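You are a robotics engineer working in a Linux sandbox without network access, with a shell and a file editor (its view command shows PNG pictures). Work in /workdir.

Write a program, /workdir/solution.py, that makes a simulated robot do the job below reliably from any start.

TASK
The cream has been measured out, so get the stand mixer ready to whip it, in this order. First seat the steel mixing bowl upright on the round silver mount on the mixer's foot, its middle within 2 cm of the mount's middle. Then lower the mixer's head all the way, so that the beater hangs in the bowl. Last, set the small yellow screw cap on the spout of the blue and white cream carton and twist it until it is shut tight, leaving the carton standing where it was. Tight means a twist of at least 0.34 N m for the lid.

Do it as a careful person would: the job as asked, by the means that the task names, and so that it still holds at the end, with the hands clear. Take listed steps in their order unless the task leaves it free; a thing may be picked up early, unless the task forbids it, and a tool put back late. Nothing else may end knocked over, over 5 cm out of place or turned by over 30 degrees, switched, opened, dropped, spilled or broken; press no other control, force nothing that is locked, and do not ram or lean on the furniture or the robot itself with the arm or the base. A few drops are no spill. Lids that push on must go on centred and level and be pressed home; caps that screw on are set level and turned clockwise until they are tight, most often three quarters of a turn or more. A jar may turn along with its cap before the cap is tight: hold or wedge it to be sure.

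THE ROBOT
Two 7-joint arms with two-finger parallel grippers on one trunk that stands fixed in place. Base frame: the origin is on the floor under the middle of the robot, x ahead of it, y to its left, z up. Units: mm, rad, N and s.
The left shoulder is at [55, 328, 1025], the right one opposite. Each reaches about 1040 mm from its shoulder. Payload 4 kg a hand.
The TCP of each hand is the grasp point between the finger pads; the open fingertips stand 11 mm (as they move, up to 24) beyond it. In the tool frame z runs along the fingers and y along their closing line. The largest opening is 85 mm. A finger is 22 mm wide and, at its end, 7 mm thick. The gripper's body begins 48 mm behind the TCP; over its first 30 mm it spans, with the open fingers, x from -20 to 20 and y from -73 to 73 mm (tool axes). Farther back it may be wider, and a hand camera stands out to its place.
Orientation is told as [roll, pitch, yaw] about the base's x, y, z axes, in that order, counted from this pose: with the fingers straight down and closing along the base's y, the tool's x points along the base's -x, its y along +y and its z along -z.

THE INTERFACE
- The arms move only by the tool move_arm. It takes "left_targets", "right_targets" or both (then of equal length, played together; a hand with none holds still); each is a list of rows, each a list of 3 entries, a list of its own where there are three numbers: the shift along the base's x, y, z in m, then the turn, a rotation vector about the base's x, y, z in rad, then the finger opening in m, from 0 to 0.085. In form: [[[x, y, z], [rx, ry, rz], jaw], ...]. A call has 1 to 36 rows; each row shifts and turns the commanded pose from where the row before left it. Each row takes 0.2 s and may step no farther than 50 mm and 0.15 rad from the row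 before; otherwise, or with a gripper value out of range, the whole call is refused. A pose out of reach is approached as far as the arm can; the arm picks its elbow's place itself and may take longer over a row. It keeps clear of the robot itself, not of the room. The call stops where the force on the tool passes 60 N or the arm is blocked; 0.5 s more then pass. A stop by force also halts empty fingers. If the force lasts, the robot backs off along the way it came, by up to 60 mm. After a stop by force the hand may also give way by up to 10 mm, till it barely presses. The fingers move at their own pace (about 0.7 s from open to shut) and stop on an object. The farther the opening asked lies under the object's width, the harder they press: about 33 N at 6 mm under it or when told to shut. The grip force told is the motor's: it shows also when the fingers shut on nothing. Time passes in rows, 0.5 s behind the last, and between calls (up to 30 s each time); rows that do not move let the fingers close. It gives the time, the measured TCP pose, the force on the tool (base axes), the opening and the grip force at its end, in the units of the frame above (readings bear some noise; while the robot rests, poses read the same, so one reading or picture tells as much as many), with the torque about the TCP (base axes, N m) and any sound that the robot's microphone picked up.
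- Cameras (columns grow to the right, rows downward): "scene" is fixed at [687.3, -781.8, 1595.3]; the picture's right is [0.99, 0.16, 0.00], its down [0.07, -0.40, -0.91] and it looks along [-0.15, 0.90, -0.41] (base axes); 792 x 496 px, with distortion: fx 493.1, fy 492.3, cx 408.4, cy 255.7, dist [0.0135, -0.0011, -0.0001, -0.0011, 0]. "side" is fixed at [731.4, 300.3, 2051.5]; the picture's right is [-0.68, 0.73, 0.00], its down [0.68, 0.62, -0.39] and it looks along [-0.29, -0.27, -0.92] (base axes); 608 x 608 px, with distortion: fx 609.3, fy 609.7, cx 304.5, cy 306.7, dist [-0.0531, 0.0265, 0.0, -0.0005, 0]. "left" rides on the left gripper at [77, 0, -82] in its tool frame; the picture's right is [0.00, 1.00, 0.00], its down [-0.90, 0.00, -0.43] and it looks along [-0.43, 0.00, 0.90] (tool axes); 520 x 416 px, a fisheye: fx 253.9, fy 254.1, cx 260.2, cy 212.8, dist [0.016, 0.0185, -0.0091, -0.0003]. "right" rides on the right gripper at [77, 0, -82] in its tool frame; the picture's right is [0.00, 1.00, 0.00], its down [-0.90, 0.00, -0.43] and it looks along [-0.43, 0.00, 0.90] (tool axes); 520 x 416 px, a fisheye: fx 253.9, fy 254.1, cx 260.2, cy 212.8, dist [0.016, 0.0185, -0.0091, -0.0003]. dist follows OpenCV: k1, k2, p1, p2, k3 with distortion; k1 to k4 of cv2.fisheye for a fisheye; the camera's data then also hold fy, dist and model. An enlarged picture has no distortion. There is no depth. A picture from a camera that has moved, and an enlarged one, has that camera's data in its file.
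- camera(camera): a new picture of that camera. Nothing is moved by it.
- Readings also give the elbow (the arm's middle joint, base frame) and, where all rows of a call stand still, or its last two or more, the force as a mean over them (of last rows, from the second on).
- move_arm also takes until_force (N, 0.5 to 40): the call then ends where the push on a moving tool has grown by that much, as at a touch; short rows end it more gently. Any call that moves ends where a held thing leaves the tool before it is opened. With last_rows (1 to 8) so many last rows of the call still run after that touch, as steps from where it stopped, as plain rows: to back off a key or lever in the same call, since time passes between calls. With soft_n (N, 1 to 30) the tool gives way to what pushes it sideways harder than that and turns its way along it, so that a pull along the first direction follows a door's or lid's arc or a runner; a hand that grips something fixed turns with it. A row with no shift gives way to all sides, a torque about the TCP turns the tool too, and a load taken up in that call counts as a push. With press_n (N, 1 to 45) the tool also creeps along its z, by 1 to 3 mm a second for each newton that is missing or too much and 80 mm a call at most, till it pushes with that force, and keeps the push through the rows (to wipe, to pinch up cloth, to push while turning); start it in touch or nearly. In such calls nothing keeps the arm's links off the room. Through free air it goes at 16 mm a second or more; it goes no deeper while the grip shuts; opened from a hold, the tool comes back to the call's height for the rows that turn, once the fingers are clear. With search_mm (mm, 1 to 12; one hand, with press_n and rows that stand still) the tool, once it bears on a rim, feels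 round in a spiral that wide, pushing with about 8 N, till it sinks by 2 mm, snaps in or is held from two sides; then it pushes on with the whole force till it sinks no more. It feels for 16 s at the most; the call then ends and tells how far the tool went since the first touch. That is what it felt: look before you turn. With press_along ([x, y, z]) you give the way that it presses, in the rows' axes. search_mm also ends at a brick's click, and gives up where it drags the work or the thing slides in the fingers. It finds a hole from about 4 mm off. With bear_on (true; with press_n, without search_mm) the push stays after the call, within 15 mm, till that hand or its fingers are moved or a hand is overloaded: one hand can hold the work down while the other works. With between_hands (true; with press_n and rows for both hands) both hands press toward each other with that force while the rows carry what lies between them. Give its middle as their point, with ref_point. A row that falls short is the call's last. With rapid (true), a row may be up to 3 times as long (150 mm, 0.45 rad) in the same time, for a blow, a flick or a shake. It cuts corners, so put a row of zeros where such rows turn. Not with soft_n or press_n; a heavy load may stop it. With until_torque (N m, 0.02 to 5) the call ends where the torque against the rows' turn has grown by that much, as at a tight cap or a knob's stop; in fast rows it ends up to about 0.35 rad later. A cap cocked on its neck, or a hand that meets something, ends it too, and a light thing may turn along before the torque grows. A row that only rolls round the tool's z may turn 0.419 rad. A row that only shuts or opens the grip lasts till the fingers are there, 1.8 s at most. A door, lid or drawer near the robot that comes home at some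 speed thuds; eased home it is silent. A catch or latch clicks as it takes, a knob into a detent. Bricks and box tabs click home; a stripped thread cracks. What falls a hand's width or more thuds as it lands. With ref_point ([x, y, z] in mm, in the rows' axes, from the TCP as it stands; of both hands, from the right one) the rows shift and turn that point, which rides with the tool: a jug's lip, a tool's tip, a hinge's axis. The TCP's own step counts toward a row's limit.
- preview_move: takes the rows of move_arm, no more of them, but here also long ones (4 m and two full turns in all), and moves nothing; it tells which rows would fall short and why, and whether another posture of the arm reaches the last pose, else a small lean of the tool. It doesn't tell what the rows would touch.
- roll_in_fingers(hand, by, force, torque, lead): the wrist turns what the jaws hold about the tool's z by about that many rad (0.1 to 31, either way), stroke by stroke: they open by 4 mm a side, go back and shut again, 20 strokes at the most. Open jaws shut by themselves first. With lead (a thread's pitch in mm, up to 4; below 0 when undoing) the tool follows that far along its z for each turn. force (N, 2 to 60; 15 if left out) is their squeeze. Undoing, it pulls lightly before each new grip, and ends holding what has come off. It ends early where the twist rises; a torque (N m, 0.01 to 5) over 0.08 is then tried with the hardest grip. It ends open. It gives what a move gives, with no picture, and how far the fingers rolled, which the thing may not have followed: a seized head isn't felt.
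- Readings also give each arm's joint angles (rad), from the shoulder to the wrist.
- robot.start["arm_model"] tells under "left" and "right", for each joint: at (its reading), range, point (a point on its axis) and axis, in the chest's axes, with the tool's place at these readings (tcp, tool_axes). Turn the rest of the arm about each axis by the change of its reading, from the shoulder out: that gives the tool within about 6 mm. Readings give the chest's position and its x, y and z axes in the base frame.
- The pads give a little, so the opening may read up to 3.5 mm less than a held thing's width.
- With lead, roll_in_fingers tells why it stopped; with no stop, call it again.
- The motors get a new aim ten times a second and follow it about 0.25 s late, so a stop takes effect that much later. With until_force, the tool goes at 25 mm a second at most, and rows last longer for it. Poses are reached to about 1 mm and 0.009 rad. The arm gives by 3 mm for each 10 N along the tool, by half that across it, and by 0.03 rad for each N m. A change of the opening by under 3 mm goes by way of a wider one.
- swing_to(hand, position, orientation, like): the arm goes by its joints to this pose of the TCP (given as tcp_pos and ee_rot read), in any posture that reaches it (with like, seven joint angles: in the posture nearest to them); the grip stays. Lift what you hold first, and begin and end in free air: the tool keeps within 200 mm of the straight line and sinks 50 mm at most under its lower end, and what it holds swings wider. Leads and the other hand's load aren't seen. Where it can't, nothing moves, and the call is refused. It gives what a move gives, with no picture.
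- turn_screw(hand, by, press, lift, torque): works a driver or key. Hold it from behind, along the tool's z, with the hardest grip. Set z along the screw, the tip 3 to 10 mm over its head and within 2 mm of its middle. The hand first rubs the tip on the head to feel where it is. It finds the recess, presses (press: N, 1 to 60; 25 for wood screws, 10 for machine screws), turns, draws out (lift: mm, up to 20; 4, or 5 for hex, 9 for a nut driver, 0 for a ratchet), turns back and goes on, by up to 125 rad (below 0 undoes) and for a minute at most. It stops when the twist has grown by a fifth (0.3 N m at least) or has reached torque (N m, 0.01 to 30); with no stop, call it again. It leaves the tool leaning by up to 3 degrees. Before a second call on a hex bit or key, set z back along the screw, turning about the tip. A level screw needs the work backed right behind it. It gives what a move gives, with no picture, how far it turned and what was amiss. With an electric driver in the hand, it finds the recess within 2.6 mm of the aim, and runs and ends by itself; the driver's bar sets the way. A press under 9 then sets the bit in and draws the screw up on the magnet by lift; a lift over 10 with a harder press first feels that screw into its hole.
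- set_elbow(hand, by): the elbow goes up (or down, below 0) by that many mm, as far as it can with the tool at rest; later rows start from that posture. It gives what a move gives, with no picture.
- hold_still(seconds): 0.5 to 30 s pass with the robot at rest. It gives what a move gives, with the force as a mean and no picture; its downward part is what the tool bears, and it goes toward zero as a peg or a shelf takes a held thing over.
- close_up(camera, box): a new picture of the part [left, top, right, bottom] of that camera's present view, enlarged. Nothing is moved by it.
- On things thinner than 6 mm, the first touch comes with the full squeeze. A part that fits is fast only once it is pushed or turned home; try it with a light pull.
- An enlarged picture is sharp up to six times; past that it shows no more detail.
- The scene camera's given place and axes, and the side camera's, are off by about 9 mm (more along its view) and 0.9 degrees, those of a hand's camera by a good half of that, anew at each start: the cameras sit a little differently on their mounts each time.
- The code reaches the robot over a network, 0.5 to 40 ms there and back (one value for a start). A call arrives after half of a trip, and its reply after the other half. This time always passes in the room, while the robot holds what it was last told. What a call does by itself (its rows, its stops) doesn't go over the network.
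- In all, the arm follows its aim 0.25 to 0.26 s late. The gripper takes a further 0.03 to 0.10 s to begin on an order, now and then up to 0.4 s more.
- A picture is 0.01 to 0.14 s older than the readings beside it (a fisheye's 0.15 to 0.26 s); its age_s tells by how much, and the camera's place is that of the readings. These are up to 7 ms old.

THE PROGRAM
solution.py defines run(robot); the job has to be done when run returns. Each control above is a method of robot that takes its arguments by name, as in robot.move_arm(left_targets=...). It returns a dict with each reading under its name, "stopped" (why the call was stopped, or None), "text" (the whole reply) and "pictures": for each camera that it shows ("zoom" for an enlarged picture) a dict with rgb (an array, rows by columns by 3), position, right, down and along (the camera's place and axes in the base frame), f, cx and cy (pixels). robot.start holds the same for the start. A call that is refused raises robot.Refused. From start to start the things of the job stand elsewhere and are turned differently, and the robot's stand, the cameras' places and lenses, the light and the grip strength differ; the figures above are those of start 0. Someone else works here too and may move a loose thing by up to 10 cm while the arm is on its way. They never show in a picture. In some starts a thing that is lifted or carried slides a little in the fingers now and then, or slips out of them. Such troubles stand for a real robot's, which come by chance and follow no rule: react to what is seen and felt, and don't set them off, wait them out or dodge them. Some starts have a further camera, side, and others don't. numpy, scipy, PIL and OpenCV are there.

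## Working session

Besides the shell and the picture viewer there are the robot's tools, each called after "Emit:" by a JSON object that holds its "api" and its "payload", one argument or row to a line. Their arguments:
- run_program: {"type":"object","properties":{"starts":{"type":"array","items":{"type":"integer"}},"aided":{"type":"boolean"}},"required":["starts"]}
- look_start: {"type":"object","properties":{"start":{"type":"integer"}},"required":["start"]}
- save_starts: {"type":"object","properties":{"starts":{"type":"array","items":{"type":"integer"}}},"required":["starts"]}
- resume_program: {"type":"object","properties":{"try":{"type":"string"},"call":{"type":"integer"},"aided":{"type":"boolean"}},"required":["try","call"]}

Start 0 reads:
clock: 0.0
left_tcp_pos: [373.5, 335.4, 1129.2]
left_ee_rot: [0.0, 0.0, 0.0]
left_wrist_force: [0.1, 0.2, 0.5]
left_ft_torque: [0.02, -0.02, 0.02]
left_opening: 85.0
left_gripper_force: 0.0
left_joint angles: [-1.861, -0.255, -1.456, 1.567, -0.255, 1.604, -2.742]
left_elbow: [81.7, 217.6, 1430.5]
right_tcp_pos: [373.8, -335.3, 1129.5]
right_ee_rot: [0.0, -0.002, 0.0]
right_wrist_force: [-0.1, 0.4, -0.2]
right_ft_torque: [0.01, 0.02, 0.0]
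right_opening: 85.1
right_gripper_force: 0.1
right_joint angles: [-1.915, -0.384, -1.332, 1.569, -0.375, 1.662, -2.576]
right_elbow: [105.3, -172.0, 1411.4]
chest position: [0.1, 0.3, 1024.8]
chest axes: [[1.0, 0.0, 0.0], [0.0, 1.0, 0.0], [0.0, 0.0, 1.0]]
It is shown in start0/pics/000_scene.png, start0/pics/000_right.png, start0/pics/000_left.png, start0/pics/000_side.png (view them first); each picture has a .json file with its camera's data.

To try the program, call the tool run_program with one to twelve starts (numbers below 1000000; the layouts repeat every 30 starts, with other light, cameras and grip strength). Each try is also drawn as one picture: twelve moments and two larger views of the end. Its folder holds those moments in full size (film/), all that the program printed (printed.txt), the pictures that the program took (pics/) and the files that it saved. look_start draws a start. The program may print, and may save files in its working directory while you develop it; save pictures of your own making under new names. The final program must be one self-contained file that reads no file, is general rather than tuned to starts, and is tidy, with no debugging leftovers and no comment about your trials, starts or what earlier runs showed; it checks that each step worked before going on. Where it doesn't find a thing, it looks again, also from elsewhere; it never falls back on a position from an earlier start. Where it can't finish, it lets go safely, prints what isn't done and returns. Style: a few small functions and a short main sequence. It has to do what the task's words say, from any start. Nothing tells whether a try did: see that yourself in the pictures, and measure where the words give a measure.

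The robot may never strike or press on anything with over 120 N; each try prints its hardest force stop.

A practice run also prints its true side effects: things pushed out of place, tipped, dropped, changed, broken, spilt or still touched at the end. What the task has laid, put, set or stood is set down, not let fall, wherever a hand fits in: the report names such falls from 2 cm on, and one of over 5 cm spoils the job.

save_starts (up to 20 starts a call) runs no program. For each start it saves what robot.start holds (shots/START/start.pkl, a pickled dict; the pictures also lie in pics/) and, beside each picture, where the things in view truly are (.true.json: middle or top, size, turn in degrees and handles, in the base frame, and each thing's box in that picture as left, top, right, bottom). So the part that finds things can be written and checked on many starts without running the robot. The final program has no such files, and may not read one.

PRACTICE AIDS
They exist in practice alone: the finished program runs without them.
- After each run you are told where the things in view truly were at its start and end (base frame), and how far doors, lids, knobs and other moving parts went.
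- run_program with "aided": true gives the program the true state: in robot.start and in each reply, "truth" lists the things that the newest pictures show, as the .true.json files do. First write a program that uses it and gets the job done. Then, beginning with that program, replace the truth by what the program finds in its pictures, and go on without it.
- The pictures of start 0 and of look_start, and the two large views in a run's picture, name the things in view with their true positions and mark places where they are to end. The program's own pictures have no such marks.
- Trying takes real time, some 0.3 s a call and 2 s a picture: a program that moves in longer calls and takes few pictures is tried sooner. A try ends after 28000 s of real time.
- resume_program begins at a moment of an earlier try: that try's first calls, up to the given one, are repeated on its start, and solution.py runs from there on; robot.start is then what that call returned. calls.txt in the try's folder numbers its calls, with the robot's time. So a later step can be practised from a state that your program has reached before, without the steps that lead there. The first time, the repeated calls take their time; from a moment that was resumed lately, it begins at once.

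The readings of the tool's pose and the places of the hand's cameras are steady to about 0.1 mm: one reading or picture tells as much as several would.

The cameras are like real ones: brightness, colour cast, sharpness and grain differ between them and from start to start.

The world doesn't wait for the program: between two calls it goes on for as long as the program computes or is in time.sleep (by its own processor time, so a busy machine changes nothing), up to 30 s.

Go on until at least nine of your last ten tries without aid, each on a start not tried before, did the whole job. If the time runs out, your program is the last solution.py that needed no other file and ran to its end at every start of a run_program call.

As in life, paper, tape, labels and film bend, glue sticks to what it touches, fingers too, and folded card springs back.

```bash
cd /workdir; ls -laR . | head -50; cat start0/pics/*.json; nproc; free -g; python3 -c "import cv2,scipy,numpy;print(cv2.__version__,scipy.__version__,numpy.__version__)"
```

```text
.:
total 16
drwxr-xr-x  4 agent agent 4096 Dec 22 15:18 .
drwxr-xr-x 22 root  root  4096 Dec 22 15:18 ..
drwxr-xr-x  2 agent agent 4096 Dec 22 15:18 pics
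drwxr-xr-x  3 agent agent 4096 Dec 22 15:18 start0

./pics:
total 8
drwxr-xr-x 2 agent agent 4096 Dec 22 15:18 .
drwxr-xr-x 4 agent agent 4096 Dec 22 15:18 ..

./start0:
total 12
drwxr-xr-x 3 agent agent 4096 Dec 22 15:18 .
drwxr-xr-x 4 agent agent 4096 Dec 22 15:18 ..
drwxr-xr-x 2 agent agent 4096 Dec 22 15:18 pics

./start0/pics:
total 1664
drwxr-xr-x 2 agent agent   4096 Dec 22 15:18 .
drwxr-xr-x 3 agent agent   4096 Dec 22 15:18 ..
-rw-r--r-- 1 agent agent    268 Jan  1  1970 000_left.json
-rw-r--r-- 1 agent agent 307592 Jan  1  1970 000_left.png
-rw-r--r-- 1 agent agent    268 Jan  1  1970 000_right.json
-rw-r--r-- 1 agent agent 299133 Jan  1  1970 000_right.png
-rw-r--r-- 1 agent agent    275 Jan  1  1970 000_scene.json
-rw-r--r-- 1 agent agent 490306 Jan  1  1970 000_scene.png
-rw-r--r-- 1 agent agent    272 Jan  1  1970 000_side.json
-rw-r--r-- 1 agent agent 572895 Jan  1  1970 000_side.png
{"position": [296.1, 335.8, 1211.3], "right": [-0.001, 1.0, 0.0004], "down": [0.9032, 0.0007, 0.4293], "along": [0.4293, 0.0007, -0.9032], "f": 253.9, "cx": 260.2, "cy": 212.8, "fy": 254.1, "dist": [0.016, 0.0185, -0.0091, -0.0003], "model": "fisheye", "age_s": 0.216}{"position": [295.8, -334.5, 1211.3], "right": [-0.0013, 1.0, 0.0005], "down": [0.9026, 0.0009, 0.4306], "along": [0.4306, 0.001, -0.9026], "f": 253.9, "cx": 260.2, "cy": 212.8, "fy": 254.1, "dist": [0.016, 0.0185, -0.0091, -0.0003], "model": "fisheye", "age_s": 0.23}{"position": [687.3, -781.8, 1595.3], "right": [0.9865, 0.1636, 0.0], "down": [0.0665, -0.401, -0.9137], "along": [-0.1494, 0.9014, -0.4064], "f": 493.1, "cx": 408.4, "cy": 255.7, "fy": 492.3, "dist": [0.0135, -0.0011, -0.0001, -0.0011, 0], "model": "radial", "age_s": 0.094}{"position": [731.4, 300.3, 2051.5], "right": [-0.6783, 0.7348, 0.0], "down":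 [0.6761, 0.6241, -0.3916], "along": [-0.2877, -0.2656, -0.9202], "f": 609.3, "cx": 304.5, "cy": 306.7, "fy": 609.7, "dist": [-0.0531, 0.0265, 0.0, -0.0005, 0], "model": "radial", "age_s": 0.083}2
               total        used        free      shared  buff/cache   available
Mem:               3           0           3           0           0           3
Swap:              0           0           0
4.12.0 1.16.1 2.3.5
```

View /workdir/start0/pics/000_scene.png

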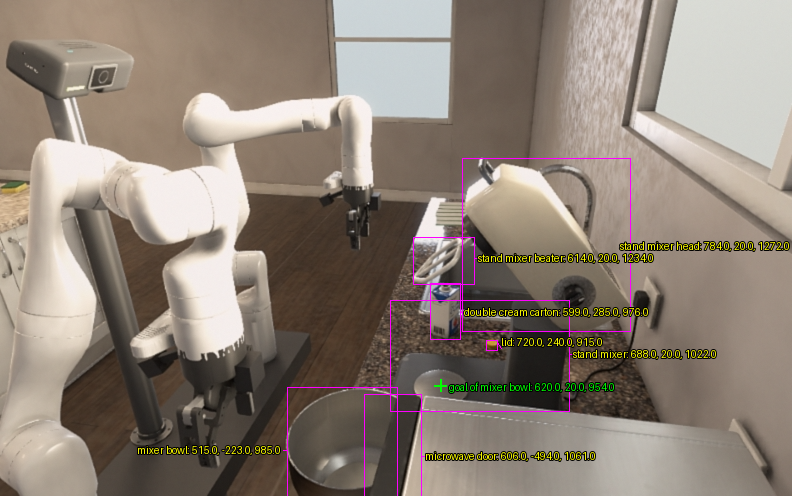

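View /workdir/start0/pics/000_side.png

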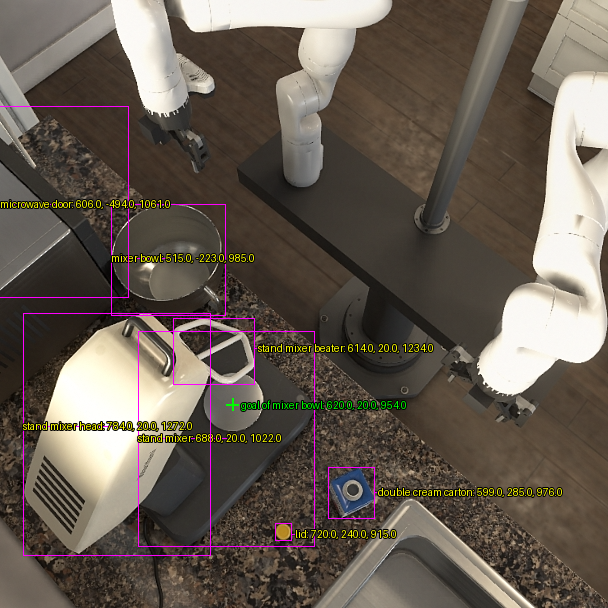

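View /workdir/start0/pics/000_left.png

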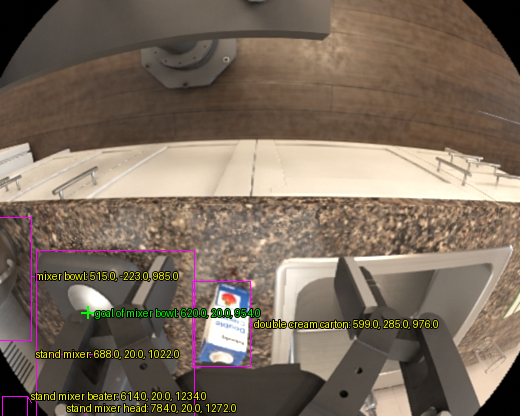

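View /workdir/start0/pics/000_right.png

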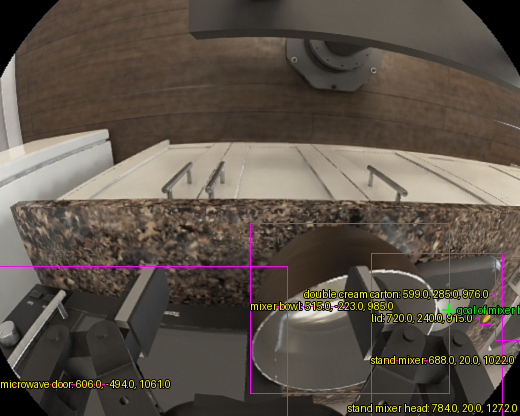

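Emit:
{"api": "save_starts", "payload": {
  "starts": [0,1,2,3,4,5,6,7,8,9,10,11,12,13,14,15,16,17,18,19]
}}

```text
shots/0: start.pkl, pics/000_scene.true.json, pics/000_right.true.json, pics/000_left.true.json, pics/000_side.true.json
shots/1: start.pkl, pics/000_scene.true.json, pics/000_right.true.json, pics/000_left.true.json, pics/000_side.true.json
shots/2: start.pkl, pics/000_scene.true.json, pics/000_right.true.json, pics/000_left.true.json, pics/000_side.true.json
shots/3: start.pkl, pics/000_scene.true.json, pics/000_right.true.json, pics/000_left.true.json, pics/000_side.true.json
shots/4: start.pkl, pics/000_scene.true.json, pics/000_right.true.json, pics/000_left.true.json, pics/000_side.true.json
shots/5: start.pkl, pics/000_scene.true.json, pics/000_right.true.json, pics/000_left.true.json, pics/000_side.true.json
shots/6: start.pkl, pics/000_scene.true.json, pics/000_right.true.json, pics/000_left.true.json, pics/000_side.true.json
shots/7: start.pkl, pics/000_scene.true.json, pics/000_right.true.json, pics/000_left.true.json, pics/000_side.true.json
shots/8: start.pkl, pics/000_scene.true.json, pics/000_right.true.json, pics/000_left.true.json, pics/000_side.true.json
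shots/9: start.pkl, pics/000_scene.true.json, pics/000_right.true.json, pics/000_left.true.json, pics/000_side.true.json
shots/10: start.pkl, pics/000_scene.true.json, pics/000_right.true.json, pics/000_left.true.json, pics/000_side.true.json
shots/11: start.pkl, pics/000_scene.true.json, pics/000_right.true.json, pics/000_left.true.json, pics/000_side.true.json
shots/12: start.pkl, pics/000_scene.true.json, pics/000_right.true.json, pics/000_left.true.json, pics/000_side.true.json
shots/13: start.pkl, pics/000_scene.true.json, pics/000_right.true.json, pics/000_left.true.json, pics/000_side.true.json
shots/14: start.pkl, pics/000_scene.true.json, pics/000_right.true.json, pics/000_left.true.json, pics/000_side.true.json
shots/15: start.pkl, pics/000_scene.true.json, pics/000_right.true.json, pics/000_left.true.json, pics/000_side.true.json
shots/16: start.pkl, pics/000_scene.true.json, pics/000_right.true.json, pics/000_left.true.json, pics/000_side.true.json
shots/17: start.pkl, pics/000_scene.true.json, pics/000_right.true.json, pics/000_left.true.json, pics/000_side.true.json
shots/18: start.pkl, pics/000_scene.true.json, pics/000_right.true.json, pics/000_left.true.json, pics/000_side.true.json
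shots/19: start.pkl, pics/000_scene.true.json, pics/000_right.true.json, pics/000_left.true.json, pics/000_side.true.json
```

```bash
cd /workdir; ls -la shots/0 shots/0/pics; for f in shots/0/pics/*.true.json; do echo $f; cat $f; echo; done; python3 -c "
import pickle
d=pickle.load(open('shots/0/start.pkl','rb'))
for k,v in d.items():
    if k=='pictures':
        for c,p in v.items(): print(c,{a:(b if a!='rgb' else b.shape) for a,b in p.items()})
    else: print(k,':',v)
"
```

```text
shots/0:
total 3520
drwxr-xr-x  3 agent agent    4096 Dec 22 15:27 .
drwxr-xr-x 22 agent agent    4096 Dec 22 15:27 ..
drwxr-xr-x  2 agent agent    4096 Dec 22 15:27 pics
-rw-r--r--  1 agent agent 3590857 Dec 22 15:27 start.pkl

shots/0/pics:
total 1660
drwxr-xr-x 2 agent agent   4096 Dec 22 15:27 .
drwxr-xr-x 3 agent agent   4096 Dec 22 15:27 ..
-rw-r--r-- 1 agent agent    268 Jan  1  1970 000_left.json
-rw-r--r-- 1 agent agent 301132 Jan  1  1970 000_left.png
-rw-r--r-- 1 agent agent   1387 Jan  1  1970 000_left.true.json
-rw-r--r-- 1 agent agent    268 Jan  1  1970 000_right.json
-rw-r--r-- 1 agent agent 293230 Jan  1  1970 000_right.png
-rw-r--r-- 1 agent agent   1422 Jan  1  1970 000_right.true.json
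-rw-r--r-- 1 agent agent    275 Jan  1  1970 000_scene.json
-rw-r--r-- 1 agent agent 492677 Jan  1  1970 000_scene.png
-rw-r--r-- 1 agent agent   1451 Jan  1  1970 000_scene.true.json
-rw-r--r-- 1 agent agent    272 Jan  1  1970 000_side.json
-rw-r--r-- 1 agent agent 561794 Jan  1  1970 000_side.png
-rw-r--r-- 1 agent agent   1449 Jan  1  1970 000_side.true.json
shots/0/pics/000_left.true.json
{"time_s": 0.0, "things": [{"name": "mixer bowl", "centre": [515.0, -223.0, 985.0], "size": [237.0, 200.0, 150.0], "yaw": 90.0, "tilt": 0, "foot_top_z": [910.0, 1060.0], "handles": [[515.0, -111.0, 1010.0]], "box": [-37, 217, 31, 340]}, {"name": "stand mixer", "centre": [688.0, 20.0, 1022.0], "size": [254.0, 350.0, 224.0], "yaw": -90.0, "tilt": 0, "foot_top_z": [910.0, 1134.0], "box": [36, 250, 194, 459]}, {"name": "stand mixer head", "centre": [784.0, 20.0, 1272.0], "handles": [[672.0, 20.0, 1409.0]], "moves": "turns", "axis": [0.0, 1.0, 0.0], "pivot": [823.0, 20.0, 1142.0], "now": 50.0, "shut_open": [0.0, 50.0], "box": [67, 459, 104, 482]}, {"name": "double cream carton", "centre": [599.0, 285.0, 976.0], "size": [57.0, 57.0, 133.0], "yaw": 67.0, "tilt": 0, "foot_top_z": [910.0, 1043.0], "box": [192, 281, 250, 366]}, {"name": "microwave door", "centre": [606.0, -494.0, 1061.0], "handles": [[554.0, -654.0, 1061.0]], "moves": "turns", "axis": [0.0, 0.0, -1.0], "pivot": [592.0, -307.0, 1055.0], "now": 0.0, "shut_open": [0.0, 100.0]}, {"name": "stand mixer beater", "centre": [614.0, 20.0, 1234.0], "moves": "turns", "axis": [0.77, 0.0, 0.64], "pivot": [658.0, 20.0, 1271.0], "now": 0.0, "shut_open": [0.0, 180.0], "box": [2, 396, 27, 430]}, {"name": "lid", "centre": [720.0, 240.0, 915.0], "size": [27.0, 27.0, 11.0], "yaw": 90.0, "tilt": 0, "foot_top_z": [910.0, 921.0]}]}
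shots/0/pics/000_right.true.json
{"time_s": 0.0, "things": [{"name": "mixer bowl", "centre": [515.0, -223.0, 985.0], "size": [237.0, 200.0, 150.0], "yaw": 90.0, "tilt": 0, "foot_top_z": [910.0, 1060.0], "handles": [[515.0, -111.0, 1010.0]], "box": [250, 223, 449, 393]}, {"name": "stand mixer", "centre": [688.0, 20.0, 1022.0], "size": [254.0, 350.0, 224.0], "yaw": -90.0, "tilt": 0, "foot_top_z": [910.0, 1134.0], "box": [371, 253, 502, 462]}, {"name": "stand mixer head", "centre": [784.0, 20.0, 1272.0], "handles": [[672.0, 20.0, 1409.0]], "moves": "turns", "axis": [0.0, 1.0, 0.0], "pivot": [823.0, 20.0, 1142.0], "now": 50.0, "shut_open": [0.0, 50.0], "box": [388, 438, 450, 492]}, {"name": "double cream carton", "centre": [599.0, 285.0, 976.0], "size": [57.0, 57.0, 133.0], "yaw": 67.0, "tilt": 0, "foot_top_z": [910.0, 1043.0], "box": [495, 257, 555, 340]}, {"name": "microwave door", "centre": [606.0, -494.0, 1061.0], "handles": [[554.0, -654.0, 1061.0]], "moves": "turns", "axis": [0.0, 0.0, -1.0], "pivot": [592.0, -307.0, 1055.0], "now": 0.0, "shut_open": [0.0, 100.0], "box": [-34, 266, 287, 502]}, {"name": "stand mixer beater", "centre": [614.0, 20.0, 1234.0], "moves": "turns", "axis": [0.77, 0.0, 0.64], "pivot": [658.0, 20.0, 1271.0], "now": 0.0, "shut_open": [0.0, 180.0]}, {"name": "lid", "centre": [720.0, 240.0, 915.0], "size": [27.0, 27.0, 11.0], "yaw": 90.0, "tilt": 0, "foot_top_z": [910.0, 921.0], "box": [479, 311, 491, 324]}]}
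shots/0/pics/000_scene.true.json
{"time_s": 0.0, "things": [{"name": "mixer bowl", "centre": [515.0, -223.0, 985.0], "size": [237.0, 200.0, 150.0], "yaw": 90.0, "tilt": 0, "foot_top_z": [910.0, 1060.0], "handles": [[515.0, -111.0, 1010.0]], "box": [287, 387, 397, 514]}, {"name": "stand mixer", "centre": [688.0, 20.0, 1022.0], "size": [254.0, 350.0, 224.0], "yaw": -90.0, "tilt": 0, "foot_top_z": [910.0, 1134.0], "box": [390, 300, 569, 411]}, {"name": "stand mixer head", "centre": [784.0, 20.0, 1272.0], "handles": [[672.0, 20.0, 1409.0]], "moves": "turns", "axis": [0.0, 1.0, 0.0], "pivot": [823.0, 20.0, 1142.0], "now": 50.0, "shut_open": [0.0, 50.0], "box": [462, 158, 630, 331]}, {"name": "double cream carton", "centre": [599.0, 285.0, 976.0], "size": [57.0, 57.0, 133.0], "yaw": 67.0, "tilt": 0, "foot_top_z": [910.0, 1043.0], "box": [430, 283, 460, 339]}, {"name": "microwave door", "centre": [606.0, -494.0, 1061.0], "handles": [[554.0, -654.0, 1061.0]], "moves": "turns", "axis": [0.0, 0.0, -1.0], "pivot": [592.0, -307.0, 1055.0], "now": 0.0, "shut_open": [0.0, 100.0], "box": [364, 394, 421, 513]}, {"name": "stand mixer beater", "centre": [614.0, 20.0, 1234.0], "moves": "turns", "axis": [0.77, 0.0, 0.64], "pivot": [658.0, 20.0, 1271.0], "now": 0.0, "shut_open": [0.0, 180.0], "box": [413, 237, 474, 284]}, {"name": "lid", "centre": [720.0, 240.0, 915.0], "size": [27.0, 27.0, 11.0], "yaw": 90.0, "tilt": 0, "foot_top_z": [910.0, 921.0], "box": [486, 340, 497, 350]}]}
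shots/0/pics/000_side.true.json
{"time_s": 0.0, "things": [{"name": "mixer bowl", "centre": [515.0, -223.0, 985.0], "size": [237.0, 200.0, 150.0], "yaw": 90.0, "tilt": 0, "foot_top_z": [910.0, 1060.0], "handles": [[515.0, -111.0, 1010.0]], "box": [111, 204, 225, 315]}, {"name": "stand mixer", "centre": [688.0, 20.0, 1022.0], "size": [254.0, 350.0, 224.0], "yaw": -90.0, "tilt": 0, "foot_top_z": [910.0, 1134.0], "box": [138, 331, 314, 546]}, {"name": "stand mixer head", "centre": [784.0, 20.0, 1272.0], "handles": [[672.0, 20.0, 1409.0]], "moves": "turns", "axis": [0.0, 1.0, 0.0], "pivot": [823.0, 20.0, 1142.0], "now": 50.0, "shut_open": [0.0, 50.0], "box": [23, 313, 210, 555]}, {"name": "double cream carton", "centre": [599.0, 285.0, 976.0], "size": [57.0, 57.0, 133.0], "yaw": 67.0, "tilt": 0, "foot_top_z": [910.0, 1043.0], "box": [328, 467, 374, 518]}, {"name": "microwave door", "centre": [606.0, -494.0, 1061.0], "handles": [[554.0, -654.0, 1061.0]], "moves": "turns", "axis": [0.0, 0.0, -1.0], "pivot": [592.0, -307.0, 1055.0], "now": 0.0, "shut_open": [0.0, 100.0], "box": [-6, 106, 128, 297]}, {"name": "stand mixer beater", "centre": [614.0, 20.0, 1234.0], "moves": "turns", "axis": [0.77, 0.0, 0.64], "pivot": [658.0, 20.0, 1271.0], "now": 0.0, "shut_open": [0.0, 180.0], "box": [173, 318, 254, 384]}, {"name": "lid", "centre": [720.0, 240.0, 915.0], "size": [27.0, 27.0, 11.0], "yaw": 90.0, "tilt": 0, "foot_top_z": [910.0, 921.0], "box": [275, 523, 291, 540]}]}
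stopped : None
text : clock: 0.0
left_tcp_pos: [373.5, 335.4, 1129.2]
left_ee_rot: [0.0, 0.0, 0.0]
left_wrist_force: [0.1, 0.2, 0.5]
left_ft_torque: [0.02, -0.02, 0.02]
left_opening: 85.0
left_gripper_force: 0.0
left_joint angles: [-1.861, -0.255, -1.456, 1.567, -0.255, 1.604, -2.742]
left_elbow: [81.7, 217.6, 1430.5]
right_tcp_pos: [373.8, -335.3, 1129.5]
right_ee_rot: [0.0, -0.002, 0.0]
right_wrist_force: [-0.1, 0.4, -0.2]
right_ft_torque: [0.01, 0.02, 0.0]
right_opening: 85.1
right_gripper_force: 0.1
right_joint angles: [-1.915, -0.384, -1.332, 1.569, -0.375, 1.662, -2.576]
right_elbow: [105.3, -172.0, 1411.4]
chest position: [0.1, 0.3, 1024.8]
chest axes: [[1.0, 0.0, 0.0], [0.0, 1.0, 0.0], [0.0, 0.0, 1.0]]
clock : 0.0
left_tcp_pos : [373.5, 335.4, 1129.2]
left_ee_rot : [0.0, 0.0, 0.0]
left_wrist_force : [0.1, 0.2, 0.5]
left_ft_torque : [0.02, -0.02, 0.02]
left_opening : 85.0
left_gripper_force : 0.0
left_joint angles : [-1.861, -0.255, -1.456, 1.567, -0.255, 1.604, -2.742]
left_elbow : [81.7, 217.6, 1430.5]
right_tcp_pos : [373.8, -335.3, 1129.5]
right_ee_rot : [0.0, -0.002, 0.0]
right_wrist_force : [-0.1, 0.4, -0.2]
right_ft_torque : [0.01, 0.02, 0.0]
right_opening : 85.1
right_gripper_force : 0.1
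right_joint angles : [-1.915, -0.384, -1.332, 1.569, -0.375, 1.662, -2.576]
right_elbow : [105.3, -172.0, 1411.4]
chest position : [0.1, 0.3, 1024.8]
chest axes : [[1.0, 0.0, 0.0], [0.0, 1.0, 0.0], [0.0, 0.0, 1.0]]
scene {'position': array([ 687.3, -781.8, 1595.3]), 'right': array([0.9865, 0.1636, 0.    ]), 'down': array([ 0.0665, -0.401 , -0.9137]), 'along': array([-0.1494,  0.9014, -0.4064]), 'f': 493.1, 'cx': 408.4, 'cy': 255.7, 'fy': 492.3, 'dist': array([ 0.0135, -0.0011, -0.0001, -0.0011,  0.    ]), 'model': 'radial', 'age_s': 0.094, 'rgb': (496, 792, 3)}
right {'position': array([ 295.8, -334.5, 1211.3]), 'right': array([-1.3e-03,  1.0e+00,  5.0e-04]), 'down': array([9.026e-01, 9.000e-04, 4.306e-01]), 'along': array([ 0.4306,  0.001 , -0.9026]), 'f': 253.9, 'cx': 260.2, 'cy': 212.8, 'fy': 254.1, 'dist': array([ 0.016 ,  0.0185, -0.0091, -0.0003]), 'model': 'fisheye', 'age_s': 0.23, 'rgb': (416, 520, 3)}
left {'position': array([ 296.1,  335.8, 1211.3]), 'right': array([-1.e-03,  1.e+00,  4.e-04]), 'down': array([9.032e-01, 7.000e-04, 4.293e-01]), 'along': array([ 4.293e-01,  7.000e-04, -9.032e-01]), 'f': 253.9, 'cx': 260.2, 'cy': 212.8, 'fy': 254.1, 'dist': array([ 0.016 ,  0.0185, -0.0091, -0.0003]), 'model': 'fisheye', 'age_s': 0.216, 'rgb': (416, 520, 3)}
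side {'position': array([ 731.4,  300.3, 2051.5]), 'right': array([-0.6783,  0.7348,  0.    ]), 'down': array([ 0.6761,  0.6241, -0.3916]), 'along': array([-0.2877, -0.2656, -0.9202]), 'f': 609.3, 'cx': 304.5, 'cy': 306.7, 'fy': 609.7, 'dist': array([-0.0531,  0.0265,  0.    , -0.0005,  0.    ]), 'model': 'radial', 'age_s': 0.083, 'rgb': (608, 608, 3)}
arm_model : {'left': {'at': [-1.86035, -0.25552, -1.45543, 1.56731, -0.25429, 1.60343, -2.74139], 'range': [[-3.05433, 3.05433], [-2.19911, 2.19911], [-3.05433, 3.05433], [0.03491, 2.53073], [-3.05433, 3.05433], [-2.04204, 2.04204], [-3.05433, 3.05433]], 'point': [[60.0, 330.0, -128.4], [54.9, 328.5, 0.0], [63.9, 275.7, 203.6], [81.6, 219.1, 405.5], [275.9, 294.6, 410.7], [373.4, 335.7, 414.1], [373.5, 335.5, 246.7]], 'axis': [[0.0, 0.0, -1.0], [-0.9584, -0.2856, 0.0], [0.0722, -0.2422, 0.9675], [-0.3849, 0.8882, 0.251], [0.9204, 0.3896, 0.0325], [-0.3898, 0.9209, -0.0004], [0.0, -0.0004, -1.0]], 'slides': [False, False, False, False, False, False, False], 'tcp': [373.5, 335.4, 104.6], 'tool_axes': [[-1.0, -0.0002, 0.0], [-0.0002, 1.0, -0.0004], [0.0, -0.0004, -1.0]]}, 'right': {'at': [-1.91498, -0.38432, -1.33169, 1.56835, -0.37507, 1.66068, -2.57541], 'range': [[-3.05433, 3.05433], [-2.19911, 2.19911], [-3.05433, 3.05433], [0.03491, 2.53073], [-3.05433, 3.05433], [-2.04204, 2.04204], [-3.05433, 3.05433]], 'point': [[60.0, -330.0, -128.4], [54.9, -328.2, 0.0], [75.5, -251.8, 195.0], [105.5, -172.7, 387.8], [284.1, -279.0, 404.4], [373.3, -335.4, 414.1], [373.6, -335.2, 246.6]], 'axis': [[0.0, 0.0, 1.0], [0.9414, -0.3374, 0.0], [-0.1265, -0.3529, -0.9271], [0.5268, 0.768, -0.3642], [-0.8408, 0.5336, -0.0911], [0.5358, 0.8444, 0.0006], [-0.0014, 0.0002, 1.0]], 'slides': [False, False, False, False, False, False, False], 'tcp':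 [373.8, -335.3, 104.6], 'tool_axes': [[-1.0, -0.0007, -0.0014], [-0.0007, 1.0, -0.0002], [0.0014, -0.0002, -1.0]]}}
```

Emit:
{"api": "save_starts", "payload": {
  "starts": [20,21,22,23,24,25,26,27,28,29]
}}

```text
shots/20: start.pkl, pics/000_scene.true.json, pics/000_right.true.json, pics/000_left.true.json, pics/000_side.true.json
shots/21: start.pkl, pics/000_scene.true.json, pics/000_right.true.json, pics/000_left.true.json, pics/000_side.true.json
shots/22: start.pkl, pics/000_scene.true.json, pics/000_right.true.json, pics/000_left.true.json, pics/000_side.true.json
shots/23: start.pkl, pics/000_scene.true.json, pics/000_right.true.json, pics/000_left.true.json, pics/000_side.true.json
shots/24: start.pkl, pics/000_scene.true.json, pics/000_right.true.json, pics/000_left.true.json, pics/000_side.true.json
shots/25: start.pkl, pics/000_scene.true.json, pics/000_right.true.json, pics/000_left.true.json, pics/000_side.true.json
shots/26: start.pkl, pics/000_scene.true.json, pics/000_right.true.json, pics/000_left.true.json, pics/000_side.true.json
shots/27: start.pkl, pics/000_scene.true.json, pics/000_right.true.json, pics/000_left.true.json, pics/000_side.true.json
shots/28: start.pkl, pics/000_scene.true.json, pics/000_right.true.json, pics/000_left.true.json, pics/000_side.true.json
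shots/29: start.pkl, pics/000_scene.true.json, pics/000_right.true.json, pics/000_left.true.json, pics/000_side.true.json
```

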